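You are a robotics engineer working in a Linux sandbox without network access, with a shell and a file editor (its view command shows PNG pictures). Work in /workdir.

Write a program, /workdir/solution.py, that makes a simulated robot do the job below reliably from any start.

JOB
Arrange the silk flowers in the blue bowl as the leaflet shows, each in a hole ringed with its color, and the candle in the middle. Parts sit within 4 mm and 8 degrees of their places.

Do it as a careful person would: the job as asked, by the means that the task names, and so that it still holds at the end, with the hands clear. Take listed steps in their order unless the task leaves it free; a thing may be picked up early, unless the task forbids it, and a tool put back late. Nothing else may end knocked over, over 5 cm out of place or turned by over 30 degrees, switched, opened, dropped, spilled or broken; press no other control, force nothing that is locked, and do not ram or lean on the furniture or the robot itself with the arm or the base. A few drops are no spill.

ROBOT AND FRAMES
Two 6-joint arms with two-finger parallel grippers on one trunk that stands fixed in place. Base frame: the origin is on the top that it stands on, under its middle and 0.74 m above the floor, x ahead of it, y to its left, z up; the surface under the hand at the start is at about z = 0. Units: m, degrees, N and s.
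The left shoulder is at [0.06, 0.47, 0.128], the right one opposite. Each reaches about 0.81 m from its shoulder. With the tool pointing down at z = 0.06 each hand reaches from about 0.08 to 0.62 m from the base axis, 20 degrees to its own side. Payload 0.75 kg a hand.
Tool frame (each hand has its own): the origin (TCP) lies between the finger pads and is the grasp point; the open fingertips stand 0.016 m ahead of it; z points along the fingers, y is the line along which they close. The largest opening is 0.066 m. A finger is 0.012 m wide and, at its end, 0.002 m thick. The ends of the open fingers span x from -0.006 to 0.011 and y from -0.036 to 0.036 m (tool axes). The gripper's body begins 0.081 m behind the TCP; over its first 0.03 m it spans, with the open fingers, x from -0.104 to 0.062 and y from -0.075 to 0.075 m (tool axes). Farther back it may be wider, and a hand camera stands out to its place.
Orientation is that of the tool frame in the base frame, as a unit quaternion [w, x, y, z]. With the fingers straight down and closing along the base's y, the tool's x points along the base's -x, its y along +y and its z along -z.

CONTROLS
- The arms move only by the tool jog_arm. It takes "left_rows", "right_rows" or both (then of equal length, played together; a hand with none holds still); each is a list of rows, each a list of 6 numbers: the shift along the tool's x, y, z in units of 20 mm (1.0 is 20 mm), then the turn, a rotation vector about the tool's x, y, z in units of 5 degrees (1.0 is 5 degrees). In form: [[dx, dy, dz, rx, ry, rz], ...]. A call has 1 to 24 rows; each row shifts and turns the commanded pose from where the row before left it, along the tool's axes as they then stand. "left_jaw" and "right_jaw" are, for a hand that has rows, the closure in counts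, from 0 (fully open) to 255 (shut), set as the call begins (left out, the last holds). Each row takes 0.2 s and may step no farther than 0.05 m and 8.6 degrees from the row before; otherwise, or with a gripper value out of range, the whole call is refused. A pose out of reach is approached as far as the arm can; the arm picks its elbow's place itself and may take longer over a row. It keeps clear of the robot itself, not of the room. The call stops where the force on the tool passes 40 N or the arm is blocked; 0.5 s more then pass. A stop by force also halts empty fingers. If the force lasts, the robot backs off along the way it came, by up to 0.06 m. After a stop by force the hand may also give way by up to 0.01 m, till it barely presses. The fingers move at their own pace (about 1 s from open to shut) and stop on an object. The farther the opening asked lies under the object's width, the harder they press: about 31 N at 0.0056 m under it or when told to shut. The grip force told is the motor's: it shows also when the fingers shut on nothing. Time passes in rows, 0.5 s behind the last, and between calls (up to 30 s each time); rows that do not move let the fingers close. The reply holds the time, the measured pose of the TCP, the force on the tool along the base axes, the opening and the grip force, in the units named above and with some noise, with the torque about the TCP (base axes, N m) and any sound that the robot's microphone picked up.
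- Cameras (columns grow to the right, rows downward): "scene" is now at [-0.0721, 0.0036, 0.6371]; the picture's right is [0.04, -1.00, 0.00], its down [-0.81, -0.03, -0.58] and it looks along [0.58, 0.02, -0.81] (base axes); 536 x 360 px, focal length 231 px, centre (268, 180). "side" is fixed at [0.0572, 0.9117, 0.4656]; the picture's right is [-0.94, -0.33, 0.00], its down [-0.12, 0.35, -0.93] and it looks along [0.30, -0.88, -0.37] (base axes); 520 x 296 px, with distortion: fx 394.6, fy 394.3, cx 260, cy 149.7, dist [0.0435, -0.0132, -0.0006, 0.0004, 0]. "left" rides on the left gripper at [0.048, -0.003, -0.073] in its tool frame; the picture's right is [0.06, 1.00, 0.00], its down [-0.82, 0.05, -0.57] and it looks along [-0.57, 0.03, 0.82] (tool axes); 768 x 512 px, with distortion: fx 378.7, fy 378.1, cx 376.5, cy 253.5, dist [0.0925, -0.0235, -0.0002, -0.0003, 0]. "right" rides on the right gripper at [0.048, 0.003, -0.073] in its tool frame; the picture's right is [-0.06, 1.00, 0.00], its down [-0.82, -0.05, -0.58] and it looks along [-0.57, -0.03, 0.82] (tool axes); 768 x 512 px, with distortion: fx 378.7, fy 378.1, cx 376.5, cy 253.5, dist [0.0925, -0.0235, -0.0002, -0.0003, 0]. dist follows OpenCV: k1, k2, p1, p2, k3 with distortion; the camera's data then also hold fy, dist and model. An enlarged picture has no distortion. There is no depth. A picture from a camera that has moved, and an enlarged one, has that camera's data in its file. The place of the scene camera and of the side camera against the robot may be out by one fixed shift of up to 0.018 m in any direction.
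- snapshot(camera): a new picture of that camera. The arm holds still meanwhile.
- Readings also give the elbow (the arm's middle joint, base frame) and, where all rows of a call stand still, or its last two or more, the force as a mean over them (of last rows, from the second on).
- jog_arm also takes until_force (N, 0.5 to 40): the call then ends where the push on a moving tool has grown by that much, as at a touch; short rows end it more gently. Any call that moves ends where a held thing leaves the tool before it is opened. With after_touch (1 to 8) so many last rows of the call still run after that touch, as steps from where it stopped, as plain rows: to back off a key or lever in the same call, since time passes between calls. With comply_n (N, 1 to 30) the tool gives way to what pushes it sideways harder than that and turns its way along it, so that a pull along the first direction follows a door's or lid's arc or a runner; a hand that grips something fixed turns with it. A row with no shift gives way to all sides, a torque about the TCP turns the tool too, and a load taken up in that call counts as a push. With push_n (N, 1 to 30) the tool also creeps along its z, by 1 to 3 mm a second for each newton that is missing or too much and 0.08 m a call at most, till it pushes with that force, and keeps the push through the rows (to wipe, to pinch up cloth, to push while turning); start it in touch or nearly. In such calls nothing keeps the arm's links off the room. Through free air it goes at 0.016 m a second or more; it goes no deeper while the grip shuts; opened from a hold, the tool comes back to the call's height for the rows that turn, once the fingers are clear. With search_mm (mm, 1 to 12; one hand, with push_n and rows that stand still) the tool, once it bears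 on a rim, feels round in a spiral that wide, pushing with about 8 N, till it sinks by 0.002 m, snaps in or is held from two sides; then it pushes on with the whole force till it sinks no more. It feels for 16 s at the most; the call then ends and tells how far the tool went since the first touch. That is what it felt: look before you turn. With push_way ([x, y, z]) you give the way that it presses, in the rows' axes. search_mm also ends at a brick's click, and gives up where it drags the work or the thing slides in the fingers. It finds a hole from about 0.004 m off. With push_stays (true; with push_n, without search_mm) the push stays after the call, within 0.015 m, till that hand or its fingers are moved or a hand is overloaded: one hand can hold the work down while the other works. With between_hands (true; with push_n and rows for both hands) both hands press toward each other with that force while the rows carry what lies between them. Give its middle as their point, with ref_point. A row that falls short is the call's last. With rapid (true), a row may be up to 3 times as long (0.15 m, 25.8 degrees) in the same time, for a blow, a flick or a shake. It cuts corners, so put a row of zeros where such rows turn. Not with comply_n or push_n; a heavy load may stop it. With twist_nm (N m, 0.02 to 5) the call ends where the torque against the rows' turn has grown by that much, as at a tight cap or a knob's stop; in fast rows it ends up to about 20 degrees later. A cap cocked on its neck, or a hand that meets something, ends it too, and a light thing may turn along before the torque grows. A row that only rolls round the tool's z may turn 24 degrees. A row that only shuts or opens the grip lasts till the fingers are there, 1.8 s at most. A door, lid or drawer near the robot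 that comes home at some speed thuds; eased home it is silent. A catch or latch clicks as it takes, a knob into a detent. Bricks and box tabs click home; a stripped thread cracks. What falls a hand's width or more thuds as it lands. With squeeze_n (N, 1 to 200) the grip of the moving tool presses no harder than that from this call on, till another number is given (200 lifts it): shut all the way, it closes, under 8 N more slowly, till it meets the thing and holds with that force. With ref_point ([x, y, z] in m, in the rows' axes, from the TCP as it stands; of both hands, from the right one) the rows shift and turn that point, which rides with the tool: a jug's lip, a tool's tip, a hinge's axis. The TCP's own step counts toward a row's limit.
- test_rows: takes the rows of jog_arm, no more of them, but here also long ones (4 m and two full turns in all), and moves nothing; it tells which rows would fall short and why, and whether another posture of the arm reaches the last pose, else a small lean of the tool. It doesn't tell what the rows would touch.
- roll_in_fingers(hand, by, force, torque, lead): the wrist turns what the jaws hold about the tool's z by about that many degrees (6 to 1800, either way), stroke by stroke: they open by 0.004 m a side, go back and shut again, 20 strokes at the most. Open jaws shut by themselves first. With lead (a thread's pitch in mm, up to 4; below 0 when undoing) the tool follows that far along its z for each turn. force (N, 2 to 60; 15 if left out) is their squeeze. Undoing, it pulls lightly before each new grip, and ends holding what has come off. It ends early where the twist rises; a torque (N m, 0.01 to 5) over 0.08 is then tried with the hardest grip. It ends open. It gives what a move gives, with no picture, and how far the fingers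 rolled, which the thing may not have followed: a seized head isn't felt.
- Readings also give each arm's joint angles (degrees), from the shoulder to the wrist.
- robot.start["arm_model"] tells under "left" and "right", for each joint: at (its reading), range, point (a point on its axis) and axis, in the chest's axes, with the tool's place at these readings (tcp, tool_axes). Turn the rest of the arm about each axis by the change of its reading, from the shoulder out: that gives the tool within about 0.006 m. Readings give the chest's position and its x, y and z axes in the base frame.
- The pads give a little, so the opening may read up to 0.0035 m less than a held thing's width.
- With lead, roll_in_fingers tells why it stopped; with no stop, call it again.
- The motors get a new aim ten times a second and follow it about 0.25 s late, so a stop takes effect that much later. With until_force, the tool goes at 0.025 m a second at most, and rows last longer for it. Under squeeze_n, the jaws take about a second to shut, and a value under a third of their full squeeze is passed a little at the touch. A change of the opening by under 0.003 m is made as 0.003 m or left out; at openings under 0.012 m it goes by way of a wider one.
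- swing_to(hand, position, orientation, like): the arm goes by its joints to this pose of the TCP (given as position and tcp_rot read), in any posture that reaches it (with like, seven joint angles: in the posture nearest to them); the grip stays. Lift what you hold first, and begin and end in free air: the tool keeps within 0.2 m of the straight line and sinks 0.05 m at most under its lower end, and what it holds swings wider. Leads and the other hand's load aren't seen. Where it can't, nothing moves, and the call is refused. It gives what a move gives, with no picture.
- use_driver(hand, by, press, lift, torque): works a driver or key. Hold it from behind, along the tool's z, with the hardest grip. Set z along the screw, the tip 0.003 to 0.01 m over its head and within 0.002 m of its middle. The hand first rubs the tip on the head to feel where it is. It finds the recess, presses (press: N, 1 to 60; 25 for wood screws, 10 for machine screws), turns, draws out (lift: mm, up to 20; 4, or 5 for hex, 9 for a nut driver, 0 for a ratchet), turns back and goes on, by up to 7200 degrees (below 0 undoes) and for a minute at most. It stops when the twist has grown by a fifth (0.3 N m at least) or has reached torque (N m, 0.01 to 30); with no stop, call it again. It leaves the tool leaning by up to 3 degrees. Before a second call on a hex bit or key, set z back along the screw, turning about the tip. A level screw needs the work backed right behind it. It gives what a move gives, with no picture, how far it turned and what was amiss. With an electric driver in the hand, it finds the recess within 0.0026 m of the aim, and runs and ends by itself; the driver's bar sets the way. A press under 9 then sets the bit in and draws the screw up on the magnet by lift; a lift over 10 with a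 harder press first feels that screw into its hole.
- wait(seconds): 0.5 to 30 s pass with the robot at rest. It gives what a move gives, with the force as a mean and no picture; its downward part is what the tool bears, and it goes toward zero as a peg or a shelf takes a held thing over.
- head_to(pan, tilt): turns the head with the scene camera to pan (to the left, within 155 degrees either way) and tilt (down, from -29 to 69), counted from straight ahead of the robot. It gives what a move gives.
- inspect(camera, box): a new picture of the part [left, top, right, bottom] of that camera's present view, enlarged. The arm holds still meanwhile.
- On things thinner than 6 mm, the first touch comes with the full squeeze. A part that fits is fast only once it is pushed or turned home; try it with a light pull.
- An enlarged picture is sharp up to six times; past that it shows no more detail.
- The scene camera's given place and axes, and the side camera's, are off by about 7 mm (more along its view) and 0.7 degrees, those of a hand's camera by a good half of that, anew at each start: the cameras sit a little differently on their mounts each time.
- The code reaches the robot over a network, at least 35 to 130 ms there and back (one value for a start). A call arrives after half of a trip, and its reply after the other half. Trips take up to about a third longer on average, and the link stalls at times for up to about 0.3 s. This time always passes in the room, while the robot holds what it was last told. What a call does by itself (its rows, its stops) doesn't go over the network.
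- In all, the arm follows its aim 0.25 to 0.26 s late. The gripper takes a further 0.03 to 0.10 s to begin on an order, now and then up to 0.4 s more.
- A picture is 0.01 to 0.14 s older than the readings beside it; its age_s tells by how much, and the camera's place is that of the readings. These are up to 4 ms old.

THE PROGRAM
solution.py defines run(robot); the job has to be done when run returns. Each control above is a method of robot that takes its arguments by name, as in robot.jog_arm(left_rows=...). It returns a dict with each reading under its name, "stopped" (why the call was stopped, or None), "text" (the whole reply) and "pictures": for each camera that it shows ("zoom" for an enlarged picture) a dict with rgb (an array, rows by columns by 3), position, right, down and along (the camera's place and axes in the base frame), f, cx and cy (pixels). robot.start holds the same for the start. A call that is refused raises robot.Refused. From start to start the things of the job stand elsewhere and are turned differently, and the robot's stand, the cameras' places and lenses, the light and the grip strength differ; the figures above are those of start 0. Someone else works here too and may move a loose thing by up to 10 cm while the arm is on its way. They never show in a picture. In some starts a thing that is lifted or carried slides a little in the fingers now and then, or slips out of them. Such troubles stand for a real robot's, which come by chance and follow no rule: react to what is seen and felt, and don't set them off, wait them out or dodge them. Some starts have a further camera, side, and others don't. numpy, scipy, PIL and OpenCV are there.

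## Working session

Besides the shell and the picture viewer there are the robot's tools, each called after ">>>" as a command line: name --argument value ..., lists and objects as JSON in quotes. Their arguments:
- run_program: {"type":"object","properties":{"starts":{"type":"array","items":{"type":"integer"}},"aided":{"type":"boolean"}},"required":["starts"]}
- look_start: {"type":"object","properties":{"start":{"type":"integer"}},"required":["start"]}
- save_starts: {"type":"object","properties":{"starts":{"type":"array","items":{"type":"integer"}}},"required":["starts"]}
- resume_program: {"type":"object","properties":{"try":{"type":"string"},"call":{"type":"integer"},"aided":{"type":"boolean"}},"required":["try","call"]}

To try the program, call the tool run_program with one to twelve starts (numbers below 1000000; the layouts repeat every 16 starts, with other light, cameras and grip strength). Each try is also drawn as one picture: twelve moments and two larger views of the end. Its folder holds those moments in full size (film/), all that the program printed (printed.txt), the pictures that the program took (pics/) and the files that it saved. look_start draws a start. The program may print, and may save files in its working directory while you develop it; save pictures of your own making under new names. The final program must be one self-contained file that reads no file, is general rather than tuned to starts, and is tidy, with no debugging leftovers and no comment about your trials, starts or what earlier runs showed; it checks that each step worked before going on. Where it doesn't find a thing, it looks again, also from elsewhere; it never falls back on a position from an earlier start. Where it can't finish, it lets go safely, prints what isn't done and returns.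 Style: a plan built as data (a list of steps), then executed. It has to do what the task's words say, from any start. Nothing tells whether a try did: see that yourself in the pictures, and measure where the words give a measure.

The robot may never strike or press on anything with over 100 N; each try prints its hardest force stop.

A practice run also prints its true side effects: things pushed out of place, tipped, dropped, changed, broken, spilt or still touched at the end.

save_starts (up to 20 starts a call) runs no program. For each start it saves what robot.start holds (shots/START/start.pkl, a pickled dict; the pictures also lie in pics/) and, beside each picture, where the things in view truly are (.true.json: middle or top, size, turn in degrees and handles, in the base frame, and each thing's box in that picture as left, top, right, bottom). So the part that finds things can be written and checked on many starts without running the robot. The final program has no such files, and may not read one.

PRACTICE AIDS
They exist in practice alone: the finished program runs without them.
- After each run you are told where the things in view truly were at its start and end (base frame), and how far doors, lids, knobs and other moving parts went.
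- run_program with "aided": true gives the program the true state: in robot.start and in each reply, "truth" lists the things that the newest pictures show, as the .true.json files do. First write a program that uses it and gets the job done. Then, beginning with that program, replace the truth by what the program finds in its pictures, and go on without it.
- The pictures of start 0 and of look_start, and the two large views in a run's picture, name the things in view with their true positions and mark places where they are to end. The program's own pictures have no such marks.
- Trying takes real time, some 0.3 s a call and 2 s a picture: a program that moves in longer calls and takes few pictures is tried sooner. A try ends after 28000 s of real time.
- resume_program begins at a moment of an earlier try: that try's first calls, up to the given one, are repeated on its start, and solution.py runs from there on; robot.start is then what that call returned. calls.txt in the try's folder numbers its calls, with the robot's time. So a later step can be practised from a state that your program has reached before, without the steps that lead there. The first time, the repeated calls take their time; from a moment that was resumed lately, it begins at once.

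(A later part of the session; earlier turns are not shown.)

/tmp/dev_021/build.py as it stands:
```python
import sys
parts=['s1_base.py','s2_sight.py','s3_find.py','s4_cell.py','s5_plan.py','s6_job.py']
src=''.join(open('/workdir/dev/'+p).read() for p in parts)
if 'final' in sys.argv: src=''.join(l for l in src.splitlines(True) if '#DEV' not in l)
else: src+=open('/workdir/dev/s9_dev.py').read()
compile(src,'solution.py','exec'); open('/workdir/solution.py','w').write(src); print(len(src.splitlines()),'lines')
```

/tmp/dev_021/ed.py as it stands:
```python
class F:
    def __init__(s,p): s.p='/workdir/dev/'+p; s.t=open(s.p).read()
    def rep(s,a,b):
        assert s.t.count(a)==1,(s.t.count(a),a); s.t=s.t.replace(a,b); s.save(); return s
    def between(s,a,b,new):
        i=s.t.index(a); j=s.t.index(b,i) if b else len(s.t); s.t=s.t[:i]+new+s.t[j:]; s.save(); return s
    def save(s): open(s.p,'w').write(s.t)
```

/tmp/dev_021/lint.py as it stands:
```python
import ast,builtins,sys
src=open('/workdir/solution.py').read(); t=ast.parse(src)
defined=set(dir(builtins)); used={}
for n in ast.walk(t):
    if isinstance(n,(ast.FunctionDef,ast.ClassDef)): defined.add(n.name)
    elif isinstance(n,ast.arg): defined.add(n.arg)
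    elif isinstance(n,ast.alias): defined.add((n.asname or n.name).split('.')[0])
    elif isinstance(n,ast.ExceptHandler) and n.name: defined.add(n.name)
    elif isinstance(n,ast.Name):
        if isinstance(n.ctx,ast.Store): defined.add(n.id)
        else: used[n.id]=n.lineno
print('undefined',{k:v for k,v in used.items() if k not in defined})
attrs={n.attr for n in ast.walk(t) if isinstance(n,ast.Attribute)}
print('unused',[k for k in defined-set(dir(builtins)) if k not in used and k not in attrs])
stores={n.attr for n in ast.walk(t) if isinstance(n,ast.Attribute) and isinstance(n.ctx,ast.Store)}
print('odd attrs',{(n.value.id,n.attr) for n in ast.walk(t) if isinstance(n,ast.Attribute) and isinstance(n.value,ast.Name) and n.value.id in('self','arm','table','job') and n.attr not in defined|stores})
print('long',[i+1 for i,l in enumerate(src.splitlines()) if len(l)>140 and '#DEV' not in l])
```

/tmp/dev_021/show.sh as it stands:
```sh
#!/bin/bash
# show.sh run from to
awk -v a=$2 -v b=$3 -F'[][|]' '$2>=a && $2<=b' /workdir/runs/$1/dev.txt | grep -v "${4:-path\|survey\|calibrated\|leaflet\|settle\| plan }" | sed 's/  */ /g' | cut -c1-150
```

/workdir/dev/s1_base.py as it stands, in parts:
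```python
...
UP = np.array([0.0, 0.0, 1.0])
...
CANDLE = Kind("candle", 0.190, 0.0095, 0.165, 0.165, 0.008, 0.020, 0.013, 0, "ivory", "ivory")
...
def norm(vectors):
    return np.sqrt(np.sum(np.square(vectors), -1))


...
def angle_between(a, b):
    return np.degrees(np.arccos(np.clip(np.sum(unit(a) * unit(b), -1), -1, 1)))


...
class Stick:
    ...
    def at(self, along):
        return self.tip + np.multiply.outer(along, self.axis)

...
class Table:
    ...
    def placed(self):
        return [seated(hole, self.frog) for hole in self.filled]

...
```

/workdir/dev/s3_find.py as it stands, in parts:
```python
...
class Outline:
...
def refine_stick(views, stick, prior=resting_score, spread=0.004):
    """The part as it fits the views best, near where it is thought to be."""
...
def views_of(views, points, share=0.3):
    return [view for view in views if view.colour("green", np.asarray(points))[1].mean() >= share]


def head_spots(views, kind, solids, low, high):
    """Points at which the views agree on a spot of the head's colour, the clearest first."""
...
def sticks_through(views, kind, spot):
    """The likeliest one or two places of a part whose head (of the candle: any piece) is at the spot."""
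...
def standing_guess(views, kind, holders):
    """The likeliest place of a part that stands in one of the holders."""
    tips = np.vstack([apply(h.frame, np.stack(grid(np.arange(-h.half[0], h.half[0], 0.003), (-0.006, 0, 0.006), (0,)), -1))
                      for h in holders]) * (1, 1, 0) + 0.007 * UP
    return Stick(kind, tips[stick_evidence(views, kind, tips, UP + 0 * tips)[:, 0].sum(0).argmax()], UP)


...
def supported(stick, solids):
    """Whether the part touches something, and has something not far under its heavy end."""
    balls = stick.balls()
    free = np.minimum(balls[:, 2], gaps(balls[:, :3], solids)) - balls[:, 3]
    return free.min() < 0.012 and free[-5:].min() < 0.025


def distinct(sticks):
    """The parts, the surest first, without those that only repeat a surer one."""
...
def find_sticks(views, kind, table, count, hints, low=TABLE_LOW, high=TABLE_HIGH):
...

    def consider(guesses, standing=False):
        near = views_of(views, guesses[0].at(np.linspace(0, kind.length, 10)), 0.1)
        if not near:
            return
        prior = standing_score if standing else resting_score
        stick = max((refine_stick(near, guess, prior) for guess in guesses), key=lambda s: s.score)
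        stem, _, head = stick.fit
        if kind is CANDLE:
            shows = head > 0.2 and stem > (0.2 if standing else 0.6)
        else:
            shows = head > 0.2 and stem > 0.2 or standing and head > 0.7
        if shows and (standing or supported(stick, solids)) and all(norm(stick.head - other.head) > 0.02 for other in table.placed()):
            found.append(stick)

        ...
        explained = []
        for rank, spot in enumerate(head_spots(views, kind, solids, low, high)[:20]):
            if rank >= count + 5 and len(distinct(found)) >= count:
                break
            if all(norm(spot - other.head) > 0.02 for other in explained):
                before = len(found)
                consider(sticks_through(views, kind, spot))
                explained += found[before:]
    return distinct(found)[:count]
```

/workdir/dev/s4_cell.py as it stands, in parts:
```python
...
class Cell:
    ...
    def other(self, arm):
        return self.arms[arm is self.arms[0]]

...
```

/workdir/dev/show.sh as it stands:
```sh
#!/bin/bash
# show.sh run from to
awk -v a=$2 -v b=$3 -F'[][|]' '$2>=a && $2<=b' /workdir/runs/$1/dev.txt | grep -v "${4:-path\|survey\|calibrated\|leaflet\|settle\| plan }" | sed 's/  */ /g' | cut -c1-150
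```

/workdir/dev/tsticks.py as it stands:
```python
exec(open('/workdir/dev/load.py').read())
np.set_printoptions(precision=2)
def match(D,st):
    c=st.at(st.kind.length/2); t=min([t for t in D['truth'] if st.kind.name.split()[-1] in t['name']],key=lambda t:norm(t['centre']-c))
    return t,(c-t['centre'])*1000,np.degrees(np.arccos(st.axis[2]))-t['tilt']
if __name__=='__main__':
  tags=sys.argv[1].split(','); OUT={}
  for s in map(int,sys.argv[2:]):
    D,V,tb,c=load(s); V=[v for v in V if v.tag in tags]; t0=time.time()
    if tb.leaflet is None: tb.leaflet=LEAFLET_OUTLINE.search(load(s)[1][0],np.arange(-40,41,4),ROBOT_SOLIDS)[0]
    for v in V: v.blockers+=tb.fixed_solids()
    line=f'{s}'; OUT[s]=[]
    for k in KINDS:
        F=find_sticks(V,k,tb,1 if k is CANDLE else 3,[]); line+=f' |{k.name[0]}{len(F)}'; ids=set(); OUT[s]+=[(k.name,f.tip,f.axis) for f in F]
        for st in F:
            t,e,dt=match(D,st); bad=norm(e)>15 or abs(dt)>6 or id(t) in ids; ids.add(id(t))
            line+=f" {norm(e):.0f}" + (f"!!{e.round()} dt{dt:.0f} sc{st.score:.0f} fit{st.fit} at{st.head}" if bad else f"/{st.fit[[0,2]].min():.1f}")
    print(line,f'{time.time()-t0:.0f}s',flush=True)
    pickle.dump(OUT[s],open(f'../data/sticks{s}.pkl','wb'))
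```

View /tmp/a.png

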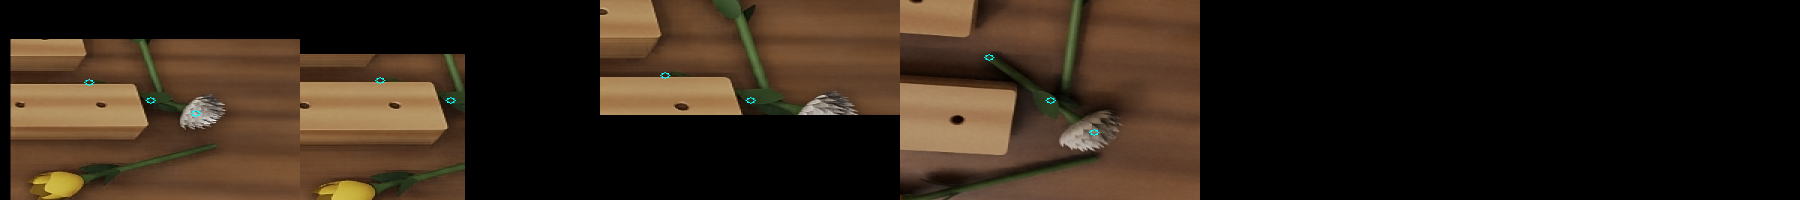

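```bash
cd /workdir/dev; python - <<'EOF'
from ed import F
f=F('s3_find.py')
f.between('''    def consider(guesses, standing=False):''','''    return distinct(found)[:count]''','''    def consider(guess, standing=False):
        near = views_of(views, guess.at(np.linspace(0, kind.length, 10)), 0.1)
        if not near:
            return
        stick = refine_stick(near, guess, standing_score if standing else resting_score)
        stem, _, head = stick.fit
        if kind is CANDLE:
            shows = head > 0.2 and stem > (0.2 if standing else 0.6)
        else:
            shows = (head > 0.2 and stem > 0.28) or (standing and head > 0.7)
        if shows and (standing or supported(stick, solids)) and all(norm(stick.head - other.head) > 0.02 for other in table.placed()):
            found.append(stick)

    if not count:
        return []
    if table.holders:
        consider(standing_guess(views, kind, table.holders), standing=True)
    for hint in hints:
        if hint.kind is kind:
            consider(hint, standing=angle_between(hint.axis, UP) < 15)
    if not (found and kind is CANDLE):
        sure = len(found)
        for rank, spot in enumerate(head_spots(views, kind, solids, low, high)[:20]):
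            if rank >= count + 5 and len(distinct(found)) >= count:
                break
            if all(norm(spot - other.head) > 0.02 for other in found[sure:]):
                for guess in sticks_through(views, kind, spot):
                    consider(guess)
''')
f.rep("sure = len(found)","guessed = len(found)").rep("found[sure:]","found[guessed:]")
EOF
(timeout 560 python tsticks.py tile,survey 0 0 1 2 3 4 5 6 7 > /tmp/a.txt 2>&1 &  timeout 560 python tsticks.py tile,survey 8 9 10 11 12 13 14 15 > /tmp/b.txt 2>&1; wait); cat /tmp/a.txt /tmp/b.txt | cut -c1-250; python build.py; python lint.py
```

```text
0 |w3 7/0.6 7/0.6 8/0.8 |r3 7/0.8 10/0.7 9/0.9 |y3 7/0.9 12/0.9 18!![12.  6. 12.] dt8 sc71 fit[0.85 0.05 0.96] at[ 0.5  -0.29  0.02] |c1 5/0.5 4s
0 |w3 7/0.6 7/0.6 8/0.9 |r3 7/0.8 10/0.7 9/0.9 |y3 7/0.9 12/0.9 18!![12.  6. 12.] dt8 sc71 fit[0.85 0.03 0.96] at[ 0.5  -0.29  0.02] |c1 4/0.5 3s
1 |w3 8/0.9 5/0.9 5/0.7 |r3 5/1.0 2/0.9 28!![27. -7.  1.] dt3 sc57 fit[ 0.62 -0.03  0.91] at[ 0.14 -0.05  0.02] |y3 3/0.8 5/0.8 2/0.9 |c1 6/0.8 4s
2 |w3 9/0.9 9/0.6 4/0.4 |r3 5/0.7 8/0.4 8/0.7 |y3 9/0.8 9/0.8 6/0.4 |c1 9/0.9 3s
3 |w3 6/0.9 5/0.7 3/0.9 |r3 4/0.9 1/0.5 3/0.8 |y3 6/0.8 4/0.4 3/0.5 |c1 2/0.5 4s
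4 |w3 5/0.8 7/0.7 3/0.5 |r3 3/0.9 6/0.8 7/0.9 |y3 2/0.9 3/0.8 3/0.9 |c1 6/0.5 3s
5 |w3 5/0.7 7/0.7 6/0.3 |r3 4/0.5 5/0.7 2/0.7 |y3 8/0.7 5/0.5 6/0.5 |c1 7/0.9 4s
6 |w3 7/0.8 11/0.7 11!![9. 4. 4.] dt-10 sc26 fit[ 0.31 -0.38  0.75] at[0.54 0.39 0.04] |r3 10/0.7 12/1.0 11/0.7 |y3 9/0.8 12/0.7 130!![ 26. 127.   8.] dt-6 sc43 fit[0.55 0.43 0.86] at[ 0.54 -0.2   0.03] |c1 6/0.9 3s
7 |w3 3/0.9 4/0.8 6/0.8 |r3 6/0.9 3/0.8 4/0.5 |y3 2/0.9 6/0.8 6/0.8 |c1 7/0.8 4s
8 |w3 8/0.9 5/0.9 11/0.6 |r3 7/1.0 7/0.9 7/0.9 |y3 4/1.0 8/0.8 7/0.7 |c1 7/0.9 4s
9 |w3 3/0.9 9/0.5 8/0.6 |r3 2/0.7 8/0.5 3/0.3 |y2 9/0.5 3/0.5 |c1 5/0.9 3s
10 |w3 7/0.9 6/0.9 3/0.8 |r3 4/0.9 3/1.0 5/0.6 |y3 5/0.8 4/0.8 5/0.9 |c1 4/0.9 3s
11 |w3 3/0.9 7/0.8 5/0.7 |r3 5/0.9 7/0.8 3/0.9 |y3 6/0.9 5/0.9 2/0.6 |c1 3/0.6 3s
12 |w3 3/0.8 2/0.7 1/0.7 |r3 5/0.5 12/1.0 4/0.9 |y3 3/0.7 5/0.8 26!![-12.  -0.  23.] dt15 sc35 fit[ 0.33 -0.54  0.88] at[ 0.64 -0.45  0.02] |c1 4/0.5 4s
13 |w3 4/0.9 6/0.9 6/0.8 |r3 6/0.9 7/0.8 4/0.0 |y3 4/0.9 2/0.7 7/0.8 |c1 6/0.7 4s
14 |w3 8/0.8 3/0.7 4/0.8 |r3 10/0.9 5/0.8 7/0.8 |y3 4/0.8 4/0.8 8/0.8 |c1 8/0.5 4s
15 |w3 7/0.8 4/0.8 5/0.6 |r3 5/0.8 5/0.9 4/0.8 |y3 5/0.8 4/0.9 3/0.9 |c1 12/0.7 4s
2135 lines
undefined {}
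unused ['_', '__getattr__', 'time', 'run']
odd attrs set()
long [1669, 1717, 2113, 2130, 2135]
```

>>> run_program --starts '[64,65,67,69,70,73,74,75,76,77,78,79]' --aided true

```text
start 64: the program ran to its end; ended at 1793 s after 974 calls; force stops 0; side effects: none; picture: runs/022_start64/film.png
truly, at the start (base frame, m): footed bowl middle [0.421, 0.144, 0.036], turned -83.0 degrees; flower frog middle [0.254, 0.382, 0.027], turned -116.0 degrees; white silk chrysanthemum middle [0.331, -0.287, 0.016], turned -130.0 degrees; red silk rose middle [0.256, -0.058, 0.013], turned -177.0 degrees; white silk chrysanthemum middle [0.519, 0.317, 0.016], turned -89.0 degrees; red silk rose middle [0.125, 0.104, 0.013], turned -104.0 degrees; white silk chrysanthemum middle [0.424, 0.289, 0.016], turned -112.0 degrees; red silk rose middle [0.504, -0.25, 0.013], turned 39.0 degrees; yellow silk tulip middle [0.521, -0.104, 0.011], turned -178.0 degrees; yellow silk tulip middle [0.418, -0.296, 0.011], turned 93.0 degrees; yellow silk tulip middle [0.234, -0.248, 0.011], turned -156.0 degrees; taper candle middle [0.434, 0.517, 0.102], turned -83.0 degrees; stem holder middle [0.31, -0.13, 0.018], turned -90.0 degrees; stem holder middle [0.42, -0.13, 0.018], turned -90.0 degrees; stem holder middle [0.442, 0.45, 0.018], turned -83.0 degrees; centerpiece leaflet middle [0.673, 0.18, 0.133], turned -87.0 degrees
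truly, at the end (base frame, m): footed bowl middle [0.421, 0.144, 0.036], turned -83.0 degrees; flower frog middle [0.421, 0.143, 0.074], turned -14.0 degrees; white silk chrysanthemum middle [0.381, 0.099, 0.105], turned 109.0 degrees; red silk rose middle [0.44, 0.086, 0.106], turned 11.0 degrees; white silk chrysanthemum middle [0.48, 0.128, 0.105], turned -91.0 degrees; red silk rose middle [0.463, 0.186, 0.106], turned -151.0 degrees; white silk chrysanthemum middle [0.405, 0.201, 0.105], turned 89.0 degrees; red silk rose middle [0.363, 0.157, 0.106], turned -62.0 degrees; yellow silk tulip middle [0.39, 0.172, 0.138], turned 81.0 degrees; yellow silk tulip middle [0.411, 0.102, 0.138], turned 175.0 degrees; yellow silk tulip middle [0.462, 0.157, 0.138], turned -15.0 degrees; taper candle middle [0.422, 0.144, 0.172], turned -150.0 degrees; stem holder middle [0.442, 0.449, 0.018], turned -83.0 degrees
set white chrysanthemum 3: the fingers did not close on the white chrysanthemum
set red rose 2: something keeps the fingers from the red rose
set red rose 3: no loose red rose is in sight
set red rose 3: the red rose is not where it was seen
set red rose 3: the fingers did not close on the red rose
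set red rose 3: no hand can get at a red rose
The centerpiece is done.

start 65: the program ran to its end; ended at 1393 s after 749 calls; force stops 1, the hardest at 42 N; side effects: none; picture: runs/022_start65/film.png
truly, at the start (base frame, m): footed bowl middle [0.237, 0.162, 0.036], turned -18.0 degrees; flower frog middle [0.449, 0.133, 0.027], turned -56.0 degrees; white silk chrysanthemum middle [0.262, -0.283, 0.016], turned 180.0 degrees; red silk rose middle [0.114, -0.081, 0.013], turned -22.0 degrees; white silk chrysanthemum middle [0.326, 0.429, 0.016], turned 54.0 degrees; red silk rose middle [0.472, -0.041, 0.013], turned 45.0 degrees; white silk chrysanthemum middle [0.476, 0.279, 0.016], turned -108.0 degrees; red silk rose middle [0.51, -0.19, 0.013], turned -164.0 degrees; yellow silk tulip middle [0.158, 0.023, 0.011], turned -52.0 degrees; yellow silk tulip middle [0.14, -0.177, 0.011], turned -2.0 degrees; yellow silk tulip middle [0.294, -0.358, 0.01], turned -134.0 degrees; taper candle middle [0.418, 0.442, 0.102], turned -89.0 degrees; stem holder middle [0.232, -0.117, 0.018], turned -100.0 degrees; stem holder middle [0.407, -0.214, 0.018], turned -84.0 degrees; stem holder middle [0.418, 0.374, 0.018], turned -89.0 degrees; centerpiece leaflet middle [0.664, 0.026, 0.133], turned -91.0 degrees
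truly, at the end (base frame, m): footed bowl middle [0.237, 0.162, 0.036], turned -18.0 degrees; flower frog middle [0.237, 0.163, 0.074], turned 15.0 degrees; white silk chrysanthemum middle [0.222, 0.104, 0.105], turned 178.0 degrees; red silk rose middle [0.178, 0.147, 0.105], turned -132.0 degrees; white silk chrysanthemum middle [0.295, 0.179, 0.105], turned -110.0 degrees; red silk rose middle [0.252, 0.22, 0.106], turned -153.0 degrees; white silk chrysanthemum middle [0.195, 0.205, 0.105], turned -28.0 degrees; red silk rose middle [0.281, 0.121, 0.106], turned 56.0 degrees; yellow silk tulip middle [0.267, 0.193, 0.138], turned -8.0 degrees; yellow silk tulip middle [0.248, 0.121, 0.138], turned -159.0 degrees; yellow silk tulip middle [0.197, 0.174, 0.138], turned -7.0 degrees; taper candle middle [0.238, 0.162, 0.172], turned 105.0 degrees; stem holder middle [0.417, 0.374, 0.018], turned -89.0 degrees
set white chrysanthemum 3: something keeps the fingers from the white chrysanthemum
set white chrysanthemum 3: something keeps the fingers from the white chrysanthemum
set white chrysanthemum 3: the right arm was stopped on its way (stopped in row 5 (right hand): the force on the tool passed its limit at 42 N (the readings are from after the stop); the commanded pose is now the measured one)
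set white chrysanthemum 3: something keeps the fingers from the white chrysanthemum
The centerpiece is done.

start 67: the program ran to its end; ended at 1090 s after 584 calls; force stops 0; side effects: none; picture: runs/022_start67/film.png
truly, at the start (base frame, m): footed bowl middle [0.244, 0.087, 0.036], turned 112.0 degrees; flower frog middle [0.238, 0.28, 0.027], turned -79.0 degrees; white silk chrysanthemum middle [0.294, -0.368, 0.016], turned -8.0 degrees; red silk rose middle [0.13, -0.06, 0.013], turned -88.0 degrees; white silk chrysanthemum middle [0.198, 0.373, 0.016], turned 76.0 degrees; red silk rose middle [0.188, -0.327, 0.013], turned 89.0 degrees; white silk chrysanthemum middle [0.438, 0.275, 0.016], turned 40.0 degrees; red silk rose middle [0.157, -0.159, 0.013], turned 7.0 degrees; yellow silk tulip middle [0.457, 0.194, 0.011], turned 146.0 degrees; yellow silk tulip middle [0.352, -0.348, 0.011], turned 21.0 degrees; yellow silk tulip middle [0.462, -0.241, 0.011], turned -173.0 degrees; taper candle middle [0.371, 0.5, 0.102], turned -88.0 degrees; stem holder middle [0.37, -0.18, 0.018], turned -90.0 degrees; stem holder middle [0.26, -0.18, 0.018], turned -90.0 degrees; stem holder middle [0.373, 0.432, 0.018], turned -88.0 degrees; centerpiece leaflet middle [0.624, 0.142, 0.133], turned -88.0 degrees
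truly, at the end (base frame, m): footed bowl middle [0.244, 0.087, 0.036], turned 112.0 degrees; flower frog middle [0.243, 0.085, 0.074], turned -90.0 degrees; white silk chrysanthemum middle [0.191, 0.116, 0.105], turned 87.0 degrees; red silk rose middle [0.243, 0.145, 0.106], turned -138.0 degrees; white silk chrysanthemum middle [0.242, 0.025, 0.105], turned -69.0 degrees; red silk rose middle [0.192, 0.055, 0.106], turned -15.0 degrees; white silk chrysanthemum middle [0.295, 0.116, 0.105], turned -134.0 degrees; red silk rose middle [0.294, 0.056, 0.106], turned 133.0 degrees; yellow silk tulip middle [0.266, 0.05, 0.138], turned -31.0 degrees; yellow silk tulip middle [0.2, 0.085, 0.138], turned 105.0 degrees; yellow silk tulip middle [0.266, 0.121, 0.138], turned -170.0 degrees; taper candle middle [0.243, 0.085, 0.172], turned 69.0 degrees; stem holder middle [0.372, 0.433, 0.018], turned -87.0 degrees
The centerpiece is done.

start 69: the program ran to its end; ended at 1565 s after 870 calls; force stops 0; side effects: none; picture: runs/022_start69/film.png
truly, at the start (base frame, m): footed bowl middle [0.378, 0.119, 0.036], turned 95.0 degrees; flower frog middle [0.149, 0.276, 0.027], turned -115.0 degrees; white silk chrysanthemum middle [0.515, -0.152, 0.016], turned -108.0 degrees; red silk rose middle [0.222, -0.534, 0.014], turned -163.0 degrees; white silk chrysanthemum middle [0.373, 0.536, 0.016], turned -4.0 degrees; red silk rose middle [0.323, -0.403, 0.016], turned -70.0 degrees; white silk chrysanthemum middle [0.542, 0.342, 0.052], turned -46.0 degrees; red silk rose middle [0.188, -0.017, 0.013], turned 74.0 degrees; yellow silk tulip middle [0.416, -0.383, 0.011], turned 83.0 degrees; yellow silk tulip middle [0.306, -0.043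, 0.011], turned -141.0 degrees; yellow silk tulip middle [0.362, -0.461, 0.011], turned -91.0 degrees; taper candle middle [0.406, 0.464, 0.102], turned -70.0 degrees; stem holder middle [0.363, -0.258, 0.018], turned -84.0 degrees; stem holder middle [0.228, -0.222, 0.018], turned -96.0 degrees; centerpiece leaflet middle [0.64, 0.133, 0.133], turned -84.0 degrees; stem holder middle [0.429, 0.4, 0.018], turned -70.0 degrees
truly, at the end (base frame, m): footed bowl middle [0.378, 0.119, 0.036], turned 95.0 degrees; flower frog middle [0.379, 0.119, 0.074], turned -122.0 degrees; white silk chrysanthemum middle [0.349, 0.067, 0.105], turned 94.0 degrees; red silk rose middle [0.407, 0.066, 0.106], turned 158.0 degrees; white silk chrysanthemum middle [0.44, 0.117, 0.105], turned -78.0 degrees; red silk rose middle [0.319, 0.119, 0.106], turned -78.0 degrees; white silk chrysanthemum middle [0.35, 0.172, 0.105], turned -96.0 degrees; red silk rose middle [0.41, 0.17, 0.106], turned -170.0 degrees; yellow silk tulip middle [0.342, 0.139, 0.138], turned 124.0 degrees; yellow silk tulip middle [0.416, 0.14, 0.138], turned -1.0 degrees; yellow silk tulip middle [0.378, 0.076, 0.138], turned 177.0 degrees; taper candle middle [0.379, 0.119, 0.172], turned -158.0 degrees; stem holder middle [0.429, 0.4, 0.018], turned -69.0 degrees
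set white chrysanthemum 3: the white chrysanthemum can't go into a hole as it is held
set red rose 3: no hand can get at a red rose
set red rose 3: the right arm was stopped on its way (stopped in row 4 (right hand): the held thing left the tool; the commanded pose is now the measured one)
set red rose 3: something keeps the fingers from the red rose
set red rose 3: the fingers did not close on the red rose
The centerpiece is done.

start 70: the program ran to its end; ended at 1292 s after 709 calls; force stops 0; side effects: none; picture: runs/022_start70/film.png
truly, at the start (base frame, m): footed bowl middle [0.238, 0.05, 0.036], turned 74.0 degrees; flower frog middle [0.24, 0.27, 0.027], turned -39.0 degrees; white silk chrysanthemum middle [0.278, -0.394, 0.016], turned -170.0 degrees; red silk rose middle [0.511, -0.106, 0.013], turned -162.0 degrees; white silk chrysanthemum middle [0.54, 0.347, 0.016], turned 90.0 degrees; red silk rose middle [0.135, -0.165, 0.013], turned -156.0 degrees; white silk chrysanthemum middle [0.273, 0.407, 0.016], turned -150.0 degrees; red silk rose middle [0.538, -0.029, 0.013], turned -156.0 degrees; yellow silk tulip middle [0.497, 0.118, 0.011], turned 132.0 degrees; yellow silk tulip middle [0.374, -0.39, 0.011], turned -49.0 degrees; yellow silk tulip middle [0.501, -0.263, 0.011], turned 142.0 degrees; taper candle middle [0.464, 0.437, 0.102], turned -77.0 degrees; stem holder middle [0.302, -0.22, 0.018], turned -92.0 degrees; stem holder middle [0.411, -0.223, 0.018], turned -92.0 degrees; centerpiece leaflet middle [0.669, 0.05, 0.133], turned -90.0 degrees; stem holder middle [0.48, 0.371, 0.018], turned -77.0 degrees
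truly, at the end (base frame, m): footed bowl middle [0.238, 0.05, 0.036], turned 74.0 degrees; flower frog middle [0.239, 0.049, 0.074], turned 75.0 degrees; white silk chrysanthemum middle [0.18, 0.033, 0.105], turned 64.0 degrees; red silk rose middle [0.298, 0.066, 0.105], turned 16.0 degrees; white silk chrysanthemum middle [0.281, 0.007, 0.105], turned -157.0 degrees; red silk rose middle [0.198, 0.094, 0.105], turned 41.0 degrees; white silk chrysanthemum middle [0.254, 0.108, 0.105], turned 27.0 degrees; red silk rose middle [0.225, -0.008, 0.106], turned 27.0 degrees; yellow silk tulip middle [0.207, 0.02, 0.138], turned 84.0 degrees; yellow silk tulip middle [0.229, 0.09, 0.138], turned 171.0 degrees; yellow silk tulip middle [0.279, 0.036, 0.138], turned -165.0 degrees; taper candle middle [0.239, 0.049, 0.172], turned -130.0 degrees
set white chrysanthemum 3: no loose white chrysanthemum is in sight
set white chrysanthemum 3: something keeps the fingers from the white chrysanthemum
The centerpiece is done.

start 73: the program ran to its end; ended at 1595 s after 834 calls; force stops 0; side effects: none; picture: runs/022_start73/film.png
truly, at the start (base frame, m): footed bowl middle [0.375, 0.053, 0.036], turned -91.0 degrees; flower frog middle [0.197, 0.195, 0.027], turned -125.0 degrees; white silk chrysanthemum middle [0.144, -0.254, 0.016], turned -90.0 degrees; red silk rose middle [0.619, -0.313, 0.013], turned 158.0 degrees; white silk chrysanthemum middle [0.505, 0.037, 0.016], turned 95.0 degrees; red silk rose middle [0.193, -0.009, 0.013], turned -77.0 degrees; white silk chrysanthemum middle [0.333, 0.346, 0.016], turned 79.0 degrees; red silk rose middle [0.212, -0.366, 0.013], turned 119.0 degrees; yellow silk tulip middle [0.526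, 0.14, 0.011], turned 12.0 degrees; yellow silk tulip middle [0.267, 0.041, 0.011], turned 10.0 degrees; yellow silk tulip middle [0.502, -0.296, 0.011], turned 11.0 degrees; taper candle middle [0.436, 0.445, 0.102], turned -90.0 degrees; stem holder middle [0.31, -0.23, 0.018], turned -90.0 degrees; stem holder middle [0.42, -0.23, 0.018], turned -90.0 degrees; stem holder middle [0.437, 0.377, 0.018], turned -90.0 degrees
truly, at the end (base frame, m): footed bowl middle [0.375, 0.053, 0.036], turned -91.0 degrees; flower frog middle [0.376, 0.053, 0.074], turned -30.0 degrees; white silk chrysanthemum middle [0.429, 0.024, 0.105], turned 6.0 degrees; red silk rose middle [0.325, 0.085, 0.105], turned 61.0 degrees; white silk chrysanthemum middle [0.324, 0.023, 0.105], turned 162.0 degrees; red silk rose middle [0.378, -0.006, 0.106], turned 42.0 degrees; white silk chrysanthemum middle [0.376, 0.114, 0.105], turned -73.0 degrees; red silk rose middle [0.427, 0.084, 0.106], turned -173.0 degrees; yellow silk tulip middle [0.419, 0.056, 0.138], turned -38.0 degrees; yellow silk tulip middle [0.353, 0.089, 0.138], turned 53.0 degrees; yellow silk tulip middle [0.356, 0.015, 0.138], turned -173.0 degrees; taper candle middle [0.376, 0.053, 0.172], turned 147.0 degrees
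set white chrysanthemum 3: the fingers did not close on the white chrysanthemum
set white chrysanthemum 3: the fingers did not close on the white chrysanthemum
set yellow tulip 1: something keeps the fingers from the yellow tulip
The centerpiece is done.

start 74: the program ran to its end; ended at 1103 s after 599 calls; force stops 0; side effects: none; picture: runs/022_start74/film.png
truly, at the start (base frame, m): footed bowl middle [0.423, 0.072, 0.036], turned 13.0 degrees; flower frog middle [0.19, 0.105, 0.027], turned 63.0 degrees; white silk chrysanthemum middle [0.355, -0.45, 0.016], turned 36.0 degrees; red silk rose middle [0.522, -0.256, 0.013], turned -114.0 degrees; white silk chrysanthemum middle [0.241, 0.329, 0.016], turned -12.0 degrees; red silk rose middle [0.137, -0.027, 0.013], turned 62.0 degrees; white silk chrysanthemum middle [0.348, 0.279, 0.016], turned -101.0 degrees; red silk rose middle [0.277, -0.232, 0.032], turned 71.0 degrees; yellow silk tulip middle [0.188, -0.096, 0.011], turned 45.0 degrees; yellow silk tulip middle [0.466, -0.085, 0.011], turned -101.0 degrees; yellow silk tulip middle [0.474, -0.383, 0.011], turned 156.0 degrees; taper candle middle [0.443, 0.417, 0.102], turned -91.0 degrees; stem holder middle [0.324, -0.258, 0.018], turned -94.0 degrees; stem holder middle [0.434, -0.265, 0.018], turned -94.0 degrees; stem holder middle [0.442, 0.349, 0.018], turned -91.0 degrees; centerpiece leaflet middle [0.677, 0.121, 0.133], turned -91.0 degrees
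truly, at the end (base frame, m): footed bowl middle [0.423, 0.072, 0.036], turned 13.0 degrees; flower frog middle [0.424, 0.073, 0.074], turned 121.0 degrees; white silk chrysanthemum middle [0.394, 0.02, 0.105], turned 77.0 degrees; red silk rose middle [0.455, 0.022, 0.106], turned 36.0 degrees; white silk chrysanthemum middle [0.392, 0.124, 0.105], turned 4.0 degrees; red silk rose middle [0.454, 0.124, 0.106], turned -75.0 degrees; white silk chrysanthemum middle [0.484, 0.072, 0.105], turned -95.0 degrees; red silk rose middle [0.364, 0.073, 0.106], turned 51.0 degrees; yellow silk tulip middle [0.424, 0.03, 0.138], turned -171.0 degrees; yellow silk tulip middle [0.459, 0.096, 0.138], turned -4.0 degrees; yellow silk tulip middle [0.386, 0.093, 0.138], turned 117.0 degrees; taper candle middle [0.423, 0.072, 0.172], turned -152.0 degrees
calibrate on the frog: the frog did not stay in sight at one place
The centerpiece is done.

start 75: the program ran to its end; ended at 1033 s after 585 calls; force stops 0; side effects: none; picture: runs/022_start75/film.png
truly, at the start (base frame, m): footed bowl middle [0.402, 0.07, 0.036], turned 89.0 degrees; flower frog middle [0.158, 0.235, 0.027], turned 157.0 degrees; white silk chrysanthemum middle [0.166, -0.145, 0.016], turned 71.0 degrees; red silk rose middle [0.248, 0.033, 0.013], turned 155.0 degrees; white silk chrysanthemum middle [0.25, 0.592, 0.016], turned -11.0 degrees; red silk rose middle [0.267, -0.359, 0.013], turned -97.0 degrees; white silk chrysanthemum middle [0.47, 0.37, 0.016], turned -98.0 degrees; red silk rose middle [0.461, -0.255, 0.013], turned -140.0 degrees; yellow silk tulip middle [0.206, -0.345, 0.011], turned -179.0 degrees; yellow silk tulip middle [0.348, -0.357, 0.011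], turned 81.0 degrees; yellow silk tulip middle [0.465, -0.146, 0.011], turned 48.0 degrees; taper candle middle [0.326, 0.523, 0.102], turned -80.0 degrees; stem holder middle [0.377, -0.2, 0.018], turned -89.0 degrees; stem holder middle [0.267, -0.202, 0.018], turned -89.0 degrees; centerpiece leaflet middle [0.62, 0.085, 0.133], turned -89.0 degrees
truly, at the end (base frame, m): footed bowl middle [0.402, 0.07, 0.036], turned 89.0 degrees; flower frog middle [0.402, 0.07, 0.074], turned 135.0 degrees; white silk chrysanthemum middle [0.36, 0.113, 0.105], turned 34.0 degrees; red silk rose middle [0.417, 0.128, 0.106], turned -153.0 degrees; white silk chrysanthemum middle [0.386, 0.011, 0.105], turned 26.0 degrees; red silk rose middle [0.344, 0.053, 0.106], turned -62.0 degrees; white silk chrysanthemum middle [0.461, 0.086, 0.105], turned -88.0 degrees; red silk rose middle [0.446, 0.028, 0.106], turned 48.0 degrees; yellow silk tulip middle [0.432, 0.1, 0.138], turned -13.0 degrees; yellow silk tulip middle [0.413, 0.028, 0.138], turned -158.0 degrees; yellow silk tulip middle [0.36, 0.081, 0.138], turned 89.0 degrees; taper candle middle [0.403, 0.07, 0.172], turned -144.0 degrees; stem holder middle [0.338, 0.456, 0.018], turned -80.0 degrees
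The centerpiece is done.

start 76: the program ran to its end; ended at 1041 s after 585 calls; force stops 0; side effects: none; picture: runs/022_start76/film.png
truly, at the start (base frame, m): footed bowl middle [0.244, -0.073, 0.036], turned -161.0 degrees; flower frog middle [0.168, 0.201, 0.027], turned 118.0 degrees; white silk chrysanthemum middle [0.467, -0.165, 0.016], turned -143.0 degrees; red silk rose middle [0.292, -0.559, 0.013], turned 82.0 degrees; white silk chrysanthemum middle [0.461, 0.224, 0.016], turned 94.0 degrees; red silk rose middle [0.072, -0.296, 0.013], turned 1.0 degrees; white silk chrysanthemum middle [0.365, 0.09, 0.016], turned -108.0 degrees; red silk rose middle [0.461, -0.265, 0.013], turned -132.0 degrees; yellow silk tulip middle [0.432, -0.447, 0.011], turned -37.0 degrees; yellow silk tulip middle [0.389, -0.095, 0.011], turned -73.0 degrees; yellow silk tulip middle [0.669, -0.519, 0.011], turned -153.0 degrees; taper candle middle [0.38, 0.318, 0.102], turned -90.0 degrees; stem holder middle [0.38, 0.25, 0.018], turned -90.0 degrees; stem holder middle [0.37, -0.33, 0.018], turned -90.0 degrees; stem holder middle [0.26, -0.33, 0.018], turned -90.0 degrees
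truly, at the end (base frame, m): footed bowl middle [0.244, -0.073, 0.036], turned -161.0 degrees; flower frog middle [0.245, -0.074, 0.074], turned 165.0 degrees; white silk chrysanthemum middle [0.187, -0.057, 0.105], turned 34.0 degrees; red silk rose middle [0.203, -0.117, 0.106], turned -32.0 degrees; white silk chrysanthemum middle [0.26, -0.132, 0.105], turned -92.0 degrees; red silk rose middle [0.303, -0.087, 0.106], turned 80.0 degrees; white silk chrysanthemum middle [0.287, -0.031, 0.105], turned -105.0 degrees; red silk rose middle [0.231, -0.014, 0.105], turned 18.0 degrees; yellow silk tulip middle [0.253, -0.032, 0.138], turned 105.0 degrees; yellow silk tulip middle [0.204, -0.084, 0.138], turned -10.0 degrees; yellow silk tulip middle [0.275, -0.104, 0.138], turned -128.0 degrees; taper candle middle [0.244, -0.073, 0.172], turned 173.0 degrees; stem holder middle [0.26, -0.33, 0.018], turned -90.0 degrees; stem holder middle [0.37, -0.33, 0.018], turned -90.0 degrees
The centerpiece is done.

start 77: the program ran to its end; ended at 1039 s after 582 calls; force stops 0; side effects: none; picture: runs/022_start77/film.png
truly, at the start (base frame, m): footed bowl middle [0.362, 0.079, 0.036], turned 2.0 degrees; flower frog middle [0.241, 0.252, 0.027], turned 94.0 degrees; white silk chrysanthemum middle [0.501, -0.203, 0.016], turned -131.0 degrees; red silk rose middle [0.219, 0.06, 0.013], turned 154.0 degrees; white silk chrysanthemum middle [0.372, 0.558, 0.016], turned 5.0 degrees; red silk rose middle [0.289, -0.182, 0.067], turned 63.0 degrees; white silk chrysanthemum middle [0.251, 0.41, 0.016], turned 88.0 degrees; red silk rose middle [0.124, -0.188, 0.013], turned -14.0 degrees; yellow silk tulip middle [0.388, -0.043, 0.011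], turned -40.0 degrees; yellow silk tulip middle [0.351, -0.4, 0.011], turned 131.0 degrees; yellow silk tulip middle [0.415, -0.423, 0.016], turned -117.0 degrees; taper candle middle [0.364, 0.412, 0.102], turned -76.0 degrees; stem holder middle [0.4, -0.211, 0.018], turned -87.0 degrees; stem holder middle [0.291, -0.217, 0.018], turned -87.0 degrees; stem holder middle [0.38, 0.346, 0.018], turned -76.0 degrees; centerpiece leaflet middle [0.585, 0.086, 0.133], turned -93.0 degrees
truly, at the end (base frame, m): footed bowl middle [0.364, 0.142, 0.036], turned -3.0 degrees; flower frog middle [0.365, 0.142, 0.074], turned 119.0 degrees; white silk chrysanthemum middle [0.334, 0.09, 0.105], turned 136.0 degrees; red silk rose middle [0.306, 0.142, 0.106], turned -49.0 degrees; white silk chrysanthemum middle [0.425, 0.143, 0.105], turned -90.0 degrees; red silk rose middle [0.393, 0.09, 0.106], turned 165.0 degrees; white silk chrysanthemum middle [0.336, 0.195, 0.105], turned -3.0 degrees; red silk rose middle [0.395, 0.194, 0.106], turned -169.0 degrees; yellow silk tulip middle [0.403, 0.163, 0.138], turned -75.0 degrees; yellow silk tulip middle [0.328, 0.164, 0.138], turned 103.0 degrees; yellow silk tulip middle [0.364, 0.1, 0.138], turned 36.0 degrees; taper candle middle [0.365, 0.142, 0.172], turned 173.0 degrees; stem holder middle [0.38, 0.346, 0.018], turned -76.0 degrees
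The centerpiece is done.

start 78: the program ran to its end; ended at 1085 s after 604 calls; force stops 0; side effects: sf candle is still touched; picture: runs/022_start78/film.png
truly, at the start (base frame, m): footed bowl middle [0.367, 0.103, 0.036], turned -80.0 degrees; flower frog middle [0.08, 0.205, 0.027], turned 6.0 degrees; white silk chrysanthemum middle [0.183, -0.19, 0.016], turned -167.0 degrees; red silk rose middle [0.383, -0.335, 0.029], turned 158.0 degrees; white silk chrysanthemum middle [0.291, 0.522, 0.016], turned -14.0 degrees; red silk rose middle [0.514, -0.169, 0.013], turned -50.0 degrees; white silk chrysanthemum middle [0.404, 0.292, 0.016], turned 80.0 degrees; red silk rose middle [0.19, 0.069, 0.013], turned -55.0 degrees; yellow silk tulip middle [0.388, -0.046, 0.011], turned 88.0 degrees; yellow silk tulip middle [0.257, -0.364, 0.011], turned 108.0 degrees; yellow silk tulip middle [0.185, -0.073, 0.011], turned 178.0 degrees; taper candle middle [0.272, 0.447, 0.102], turned -67.0 degrees; stem holder middle [0.26, -0.18, 0.018], turned -90.0 degrees; stem holder middle [0.37, -0.18, 0.018], turned -90.0 degrees; centerpiece leaflet middle [0.63, 0.161, 0.133], turned -92.0 degrees; stem holder middle [0.299, 0.384, 0.018], turned -67.0 degrees
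truly, at the end (base frame, m): footed bowl middle [0.367, 0.103, 0.036], turned -80.0 degrees; flower frog middle [0.367, 0.103, 0.074], turned 108.0 degrees; white silk chrysanthemum middle [0.427, 0.089, 0.105], turned -89.0 degrees; red silk rose middle [0.31, 0.116, 0.106], turned -10.0 degrees; white silk chrysanthemum middle [0.348, 0.159, 0.105], turned -74.0 degrees; red silk rose middle [0.386, 0.046, 0.106], turned 74.0 degrees; white silk chrysanthemum middle [0.327, 0.058, 0.105], turned -149.0 degrees; red silk rose middle [0.408, 0.146, 0.106], turned -83.0 degrees; yellow silk tulip middle [0.358, 0.061, 0.138], turned 84.0 degrees; yellow silk tulip middle [0.335, 0.13, 0.138], turned 130.0 degrees; yellow silk tulip middle [0.409, 0.116, 0.138], turned -28.0 degrees; taper candle middle [0.365, 0.108, 0.208], turned 179.0 degrees; centerpiece leaflet middle [0.63, 0.161, 0.133], turned -92.0 degrees; stem holder middle [0.37, -0.18, 0.018], turned -90.0 degrees; stem holder middle [0.298, 0.384, 0.018], turned -67.0 degrees; stem holder middle [0.26, -0.18, 0.018], turned -90.0 degrees
set white chrysanthemum 3: no loose white chrysanthemum is in sight
set the candle: the left hand does not get to where it should
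set the candle: there is no place to lay the candle down
set the candle: there is no place to lay the candle down
set the candle: there is no place to lay the candle down
set the candle: there is no place to lay the candle down
set the candle: there is no place to lay the candle down
Not done: set the candle; check the centerpiece and take the hands away

start 79: the program ran to its end; ended at 1115 s after 607 calls; force stops 0; side effects: none; picture: runs/022_start79/film.png
truly, at the start (base frame, m): footed bowl middle [0.238, 0.202, 0.036], turned 5.0 degrees; flower frog middle [0.058, 0.249, 0.027], turned -23.0 degrees; white silk chrysanthemum middle [0.107, -0.103, 0.016], turned 90.0 degrees; red silk rose middle [0.409, 0.194, 0.013], turned 51.0 degrees; white silk chrysanthemum middle [0.228, 0.503, 0.016], turned 117.0 degrees; red silk rose middle [0.385, 0.009, 0.013], turned 14.0 degrees; white silk chrysanthemum middle [0.392, 0.5, 0.016], turned 90.0 degrees; red silk rose middle [0.334, 0.109, 0.014], turned -71.0 degrees; yellow silk tulip middle [0.44, -0.109, 0.011], turned 21.0 degrees; yellow silk tulip middle [0.439, -0.27, 0.011], turned 83.0 degrees; yellow silk tulip middle [0.37, -0.214, 0.011], turned 2.0 degrees; taper candle middle [0.326, 0.504, 0.102], turned -89.0 degrees; stem holder middle [0.327, 0.436, 0.018], turned -89.0 degrees; stem holder middle [0.32, -0.13, 0.018], turned -90.0 degrees; stem holder middle [0.199, -0.132, 0.018], turned -97.0 degrees
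truly, at the end (base frame, m): footed bowl middle [0.238, 0.202, 0.036], turned 5.0 degrees; flower frog middle [0.239, 0.202, 0.074], turned -5.0 degrees; white silk chrysanthemum middle [0.205, 0.152, 0.105], turned 132.0 degrees; red silk rose middle [0.179, 0.205, 0.106], turned -94.0 degrees; white silk chrysanthemum middle [0.299, 0.197, 0.105], turned -148.0 degrees; red silk rose middle [0.273, 0.251, 0.106], turned -173.0 degrees; white silk chrysanthemum middle [0.213, 0.256, 0.105], turned -48.0 degrees; red silk rose middle [0.265, 0.145, 0.105], turned -108.0 degrees; yellow silk tulip middle [0.235, 0.159, 0.138], turned 153.0 degrees; yellow silk tulip middle [0.278, 0.22, 0.138], turned -30.0 degrees; yellow silk tulip middle [0.204, 0.225, 0.138], turned 159.0 degrees; taper candle middle [0.24, 0.202, 0.172], turned -171.0 degrees; stem holder middle [0.327, 0.436, 0.018], turned -89.0 degrees
The centerpiece is done.
```

```bash
cd /workdir/dev; ./show.sh 022_start78 565 610 "calibrated\|shows\|review"; grep -c . ../runs/022_start78/dev.txt
```

```text
[565|626|1011s] path left 0.035 2
[567|628|1015s] close candl mid [0.277 0.445 0.103] axis [-0.02 -0.01 1. ] fit [0.56 0. 1. ] score 25 ERR [ 5.1 -1.7 1.5] dtilt 1.1
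[567|628|1015s] plan candle take [4.5] put [4.5] both [[9.0]]
[567|628|1015s] errand left lean 45 at 0.165 hole 0 [0.276 0.4445 0.1735]
[568|629|1018s] path left 0.035 2
[573|635|1027s] approach [ 0.4 0.7 -6.2] [-0.55 0.8 0.67 0.22 -0.75 0.01] lag [ 0.55 -0.8 -0.67 -0.22 0.75 -0.01] way [-5.6 1.8 2.9 -2. -6.1 -1.8] -0.
[574|636|1028s] approach [-0.8 0.4 -1.7] [ 0.16 0.35 0.18 0.06 0.28 -0.38] lag [ 0.44 -1.05 -0.8 -0.26 0.55 0.26] way [-5.6 1.8 2.9 -2. -6.1 -1.8] -1.
[575|637|1029s] approach [ 0.3 -0.2 0.9] [-0.15 -0. -0.23 0.1 0.01 -0.5 ] lag [ 0.52 -1.04 -0.68 -0.31 0.55 0.51] way [-5.6 1.8 2.9 -2. -6.1 -1.8] -0.
[576|638|1030s] advance -16 [ 1.7 1. -1. ] [-1. -0.4 1. ] [-0.3 -0.3 -0.3 0. -0.3 -0.2] 0.1
[577|639|1032s] advance -6 [ 0.8 0.4 -0.4] [-0.4 -0.4 1. ] [-0.1 -0.3 0. -0.1 -0.2 0.1] 0.1
[578|640|1033s] advance 0 [ 0.8 0.3 -0.4] [ 0.3 -0.2 1.2] [-0.1 -0.1 -0.1 0. -0.1 -0.1] 0.3
[578|640|1033s] at grasp [-0.8 -0.3 -0.4] [ 0.3 -0.2 1.2]
[579|641|1036s] grip 0.014 0.013
[580|642|1038s] path left 0.035 1
[582|645|1041s] path left 0.035 1
[584|648|1045s] in hand turned 1.6 grip [0.5 0.4 0.7] fit [0.9601 0.042 0. ] axis [-0.7258 -0.0047 -0.6879]
[584|648|1045s] held candl mid [0.405 0.342 0.164] axis [0.52 0.43 0.74] fit [0.96 0.04 0. ] score 23 ERR [11.6 3.8 11.4] dtilt -0.5
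[585|650|1045s] track 4 [-0.076 0.0599 0.0354] -0.0
[585|650|1045s] path left 0.02 3
[589|654|1060s] approach [-6.2 -1.3 -6. ] [ 0.48 0.18 0.38 0.03 0.97 -0.25] lag [ 0.25 -0.84 -0.88 -0.31 -0.13 0.82] way [-1.2 1.8 5. 2. -4.3 -3.1] -0
[590|655|1061s] approach [-1.6 -1. 0.1] [ 0.25 0.04 -0.19 -0.26 0.3 0.23] lag [ 0.07 -0.87 -0.75 -0.13 -0.34 0.66] way [-1.2 1.8 5. 2. -4.3 -3.1] 1.29
[591|656|1062s] approach [ 0.3 -3.1 5.7] [ 0.2 -0.16 -0.25 0.65 -0.87 0.36] lag [-0.02 -0.79 -0.62 -0.46 0.1 0.48] way [-1.2 1.8 5. 2. -4.3 -3.1] 6.3
[592|657|1065s] approach [ 1.1 1.8 -3.1] [-0.23 0.1 0.27 -0.1 0.09 -0.11] lag [ 0.11 -0.85 -0.79 -0.4 0.04 0.54] way [-1.2 1.8 5. 2. -4.3 -3.1] 0.5
[593|658|1066s] approach [0.1 0.2 0. ] [-0. -0.06 0.09 -0.01 -0.12 -0.08] lag [ 0.12 -0.82 -0.83 -0.39 0.1 0.59] way [-1.2 1.8 5. 2. -4.3 -3.1] 1.7000
[594|659|1067s] approach [-0.7 -1.1 5.6] [ 0.08 -0.23 -0.49 0.19 0.12 -0.05] lag [ 0.08 -0.73 -0.64 -0.47 0.06 0.61] way [-1.2 1.8 5. 2. -4.3 -3.1] 5.
[595|660|1070s] approach [ 0.3 0.5 -4.4] [-0.05 0.32 0.13 -0.21 0.29 0.05] lag [ 0.11 -0.92 -0.71 -0.34 -0.12 0.58] way [-1.2 1.8 5. 2. -4.3 -3.1] -0.
[596|661|1071s] approach [ 0.6 -1. -0.4] [ 0.04 0.09 0.1 0.24 -0.44 -0. ] lag [ 0.09 -0.97 -0.77 -0.46 0.1 0.58] way [-1.2 1.8 5. 2. -4.3 -3.1] 3.4000
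[597|662|1072s] approach [-0.5 -2.1 5.7] [ 0.09 -0.21 -0.34 0.67 -0.3 -0.19] lag [ 0.06 -0.88 -0.63 -0.73 0.22 0.65] way [-1.2 1.8 5. 2. -4.3 -3.1] 6.
[597|662|1072s] SETBACK Setback('the left hand does not get to where it should') 
[597|662|1072s] STEP set the candle 1
[599|664|1075s] SETBACK Setback('there is no place to lay the candle down') 
[599|664|1075s] STEP set the candle 2
[600|665|1077s] SETBACK Setback('there is no place to lay the candle down') 
[600|665|1077s] STEP set the candle 3
[601|666|1079s] SETBACK Setback('there is no place to lay the candle down') 
[601|666|1079s] STEP set the candle 4
[602|667|1081s] SETBACK Setback('there is no place to lay the candle down') 
[602|667|1081s] STEP set the candle 5
[603|668|1083s] SETBACK Setback('there is no place to lay the candle down') 
576
```

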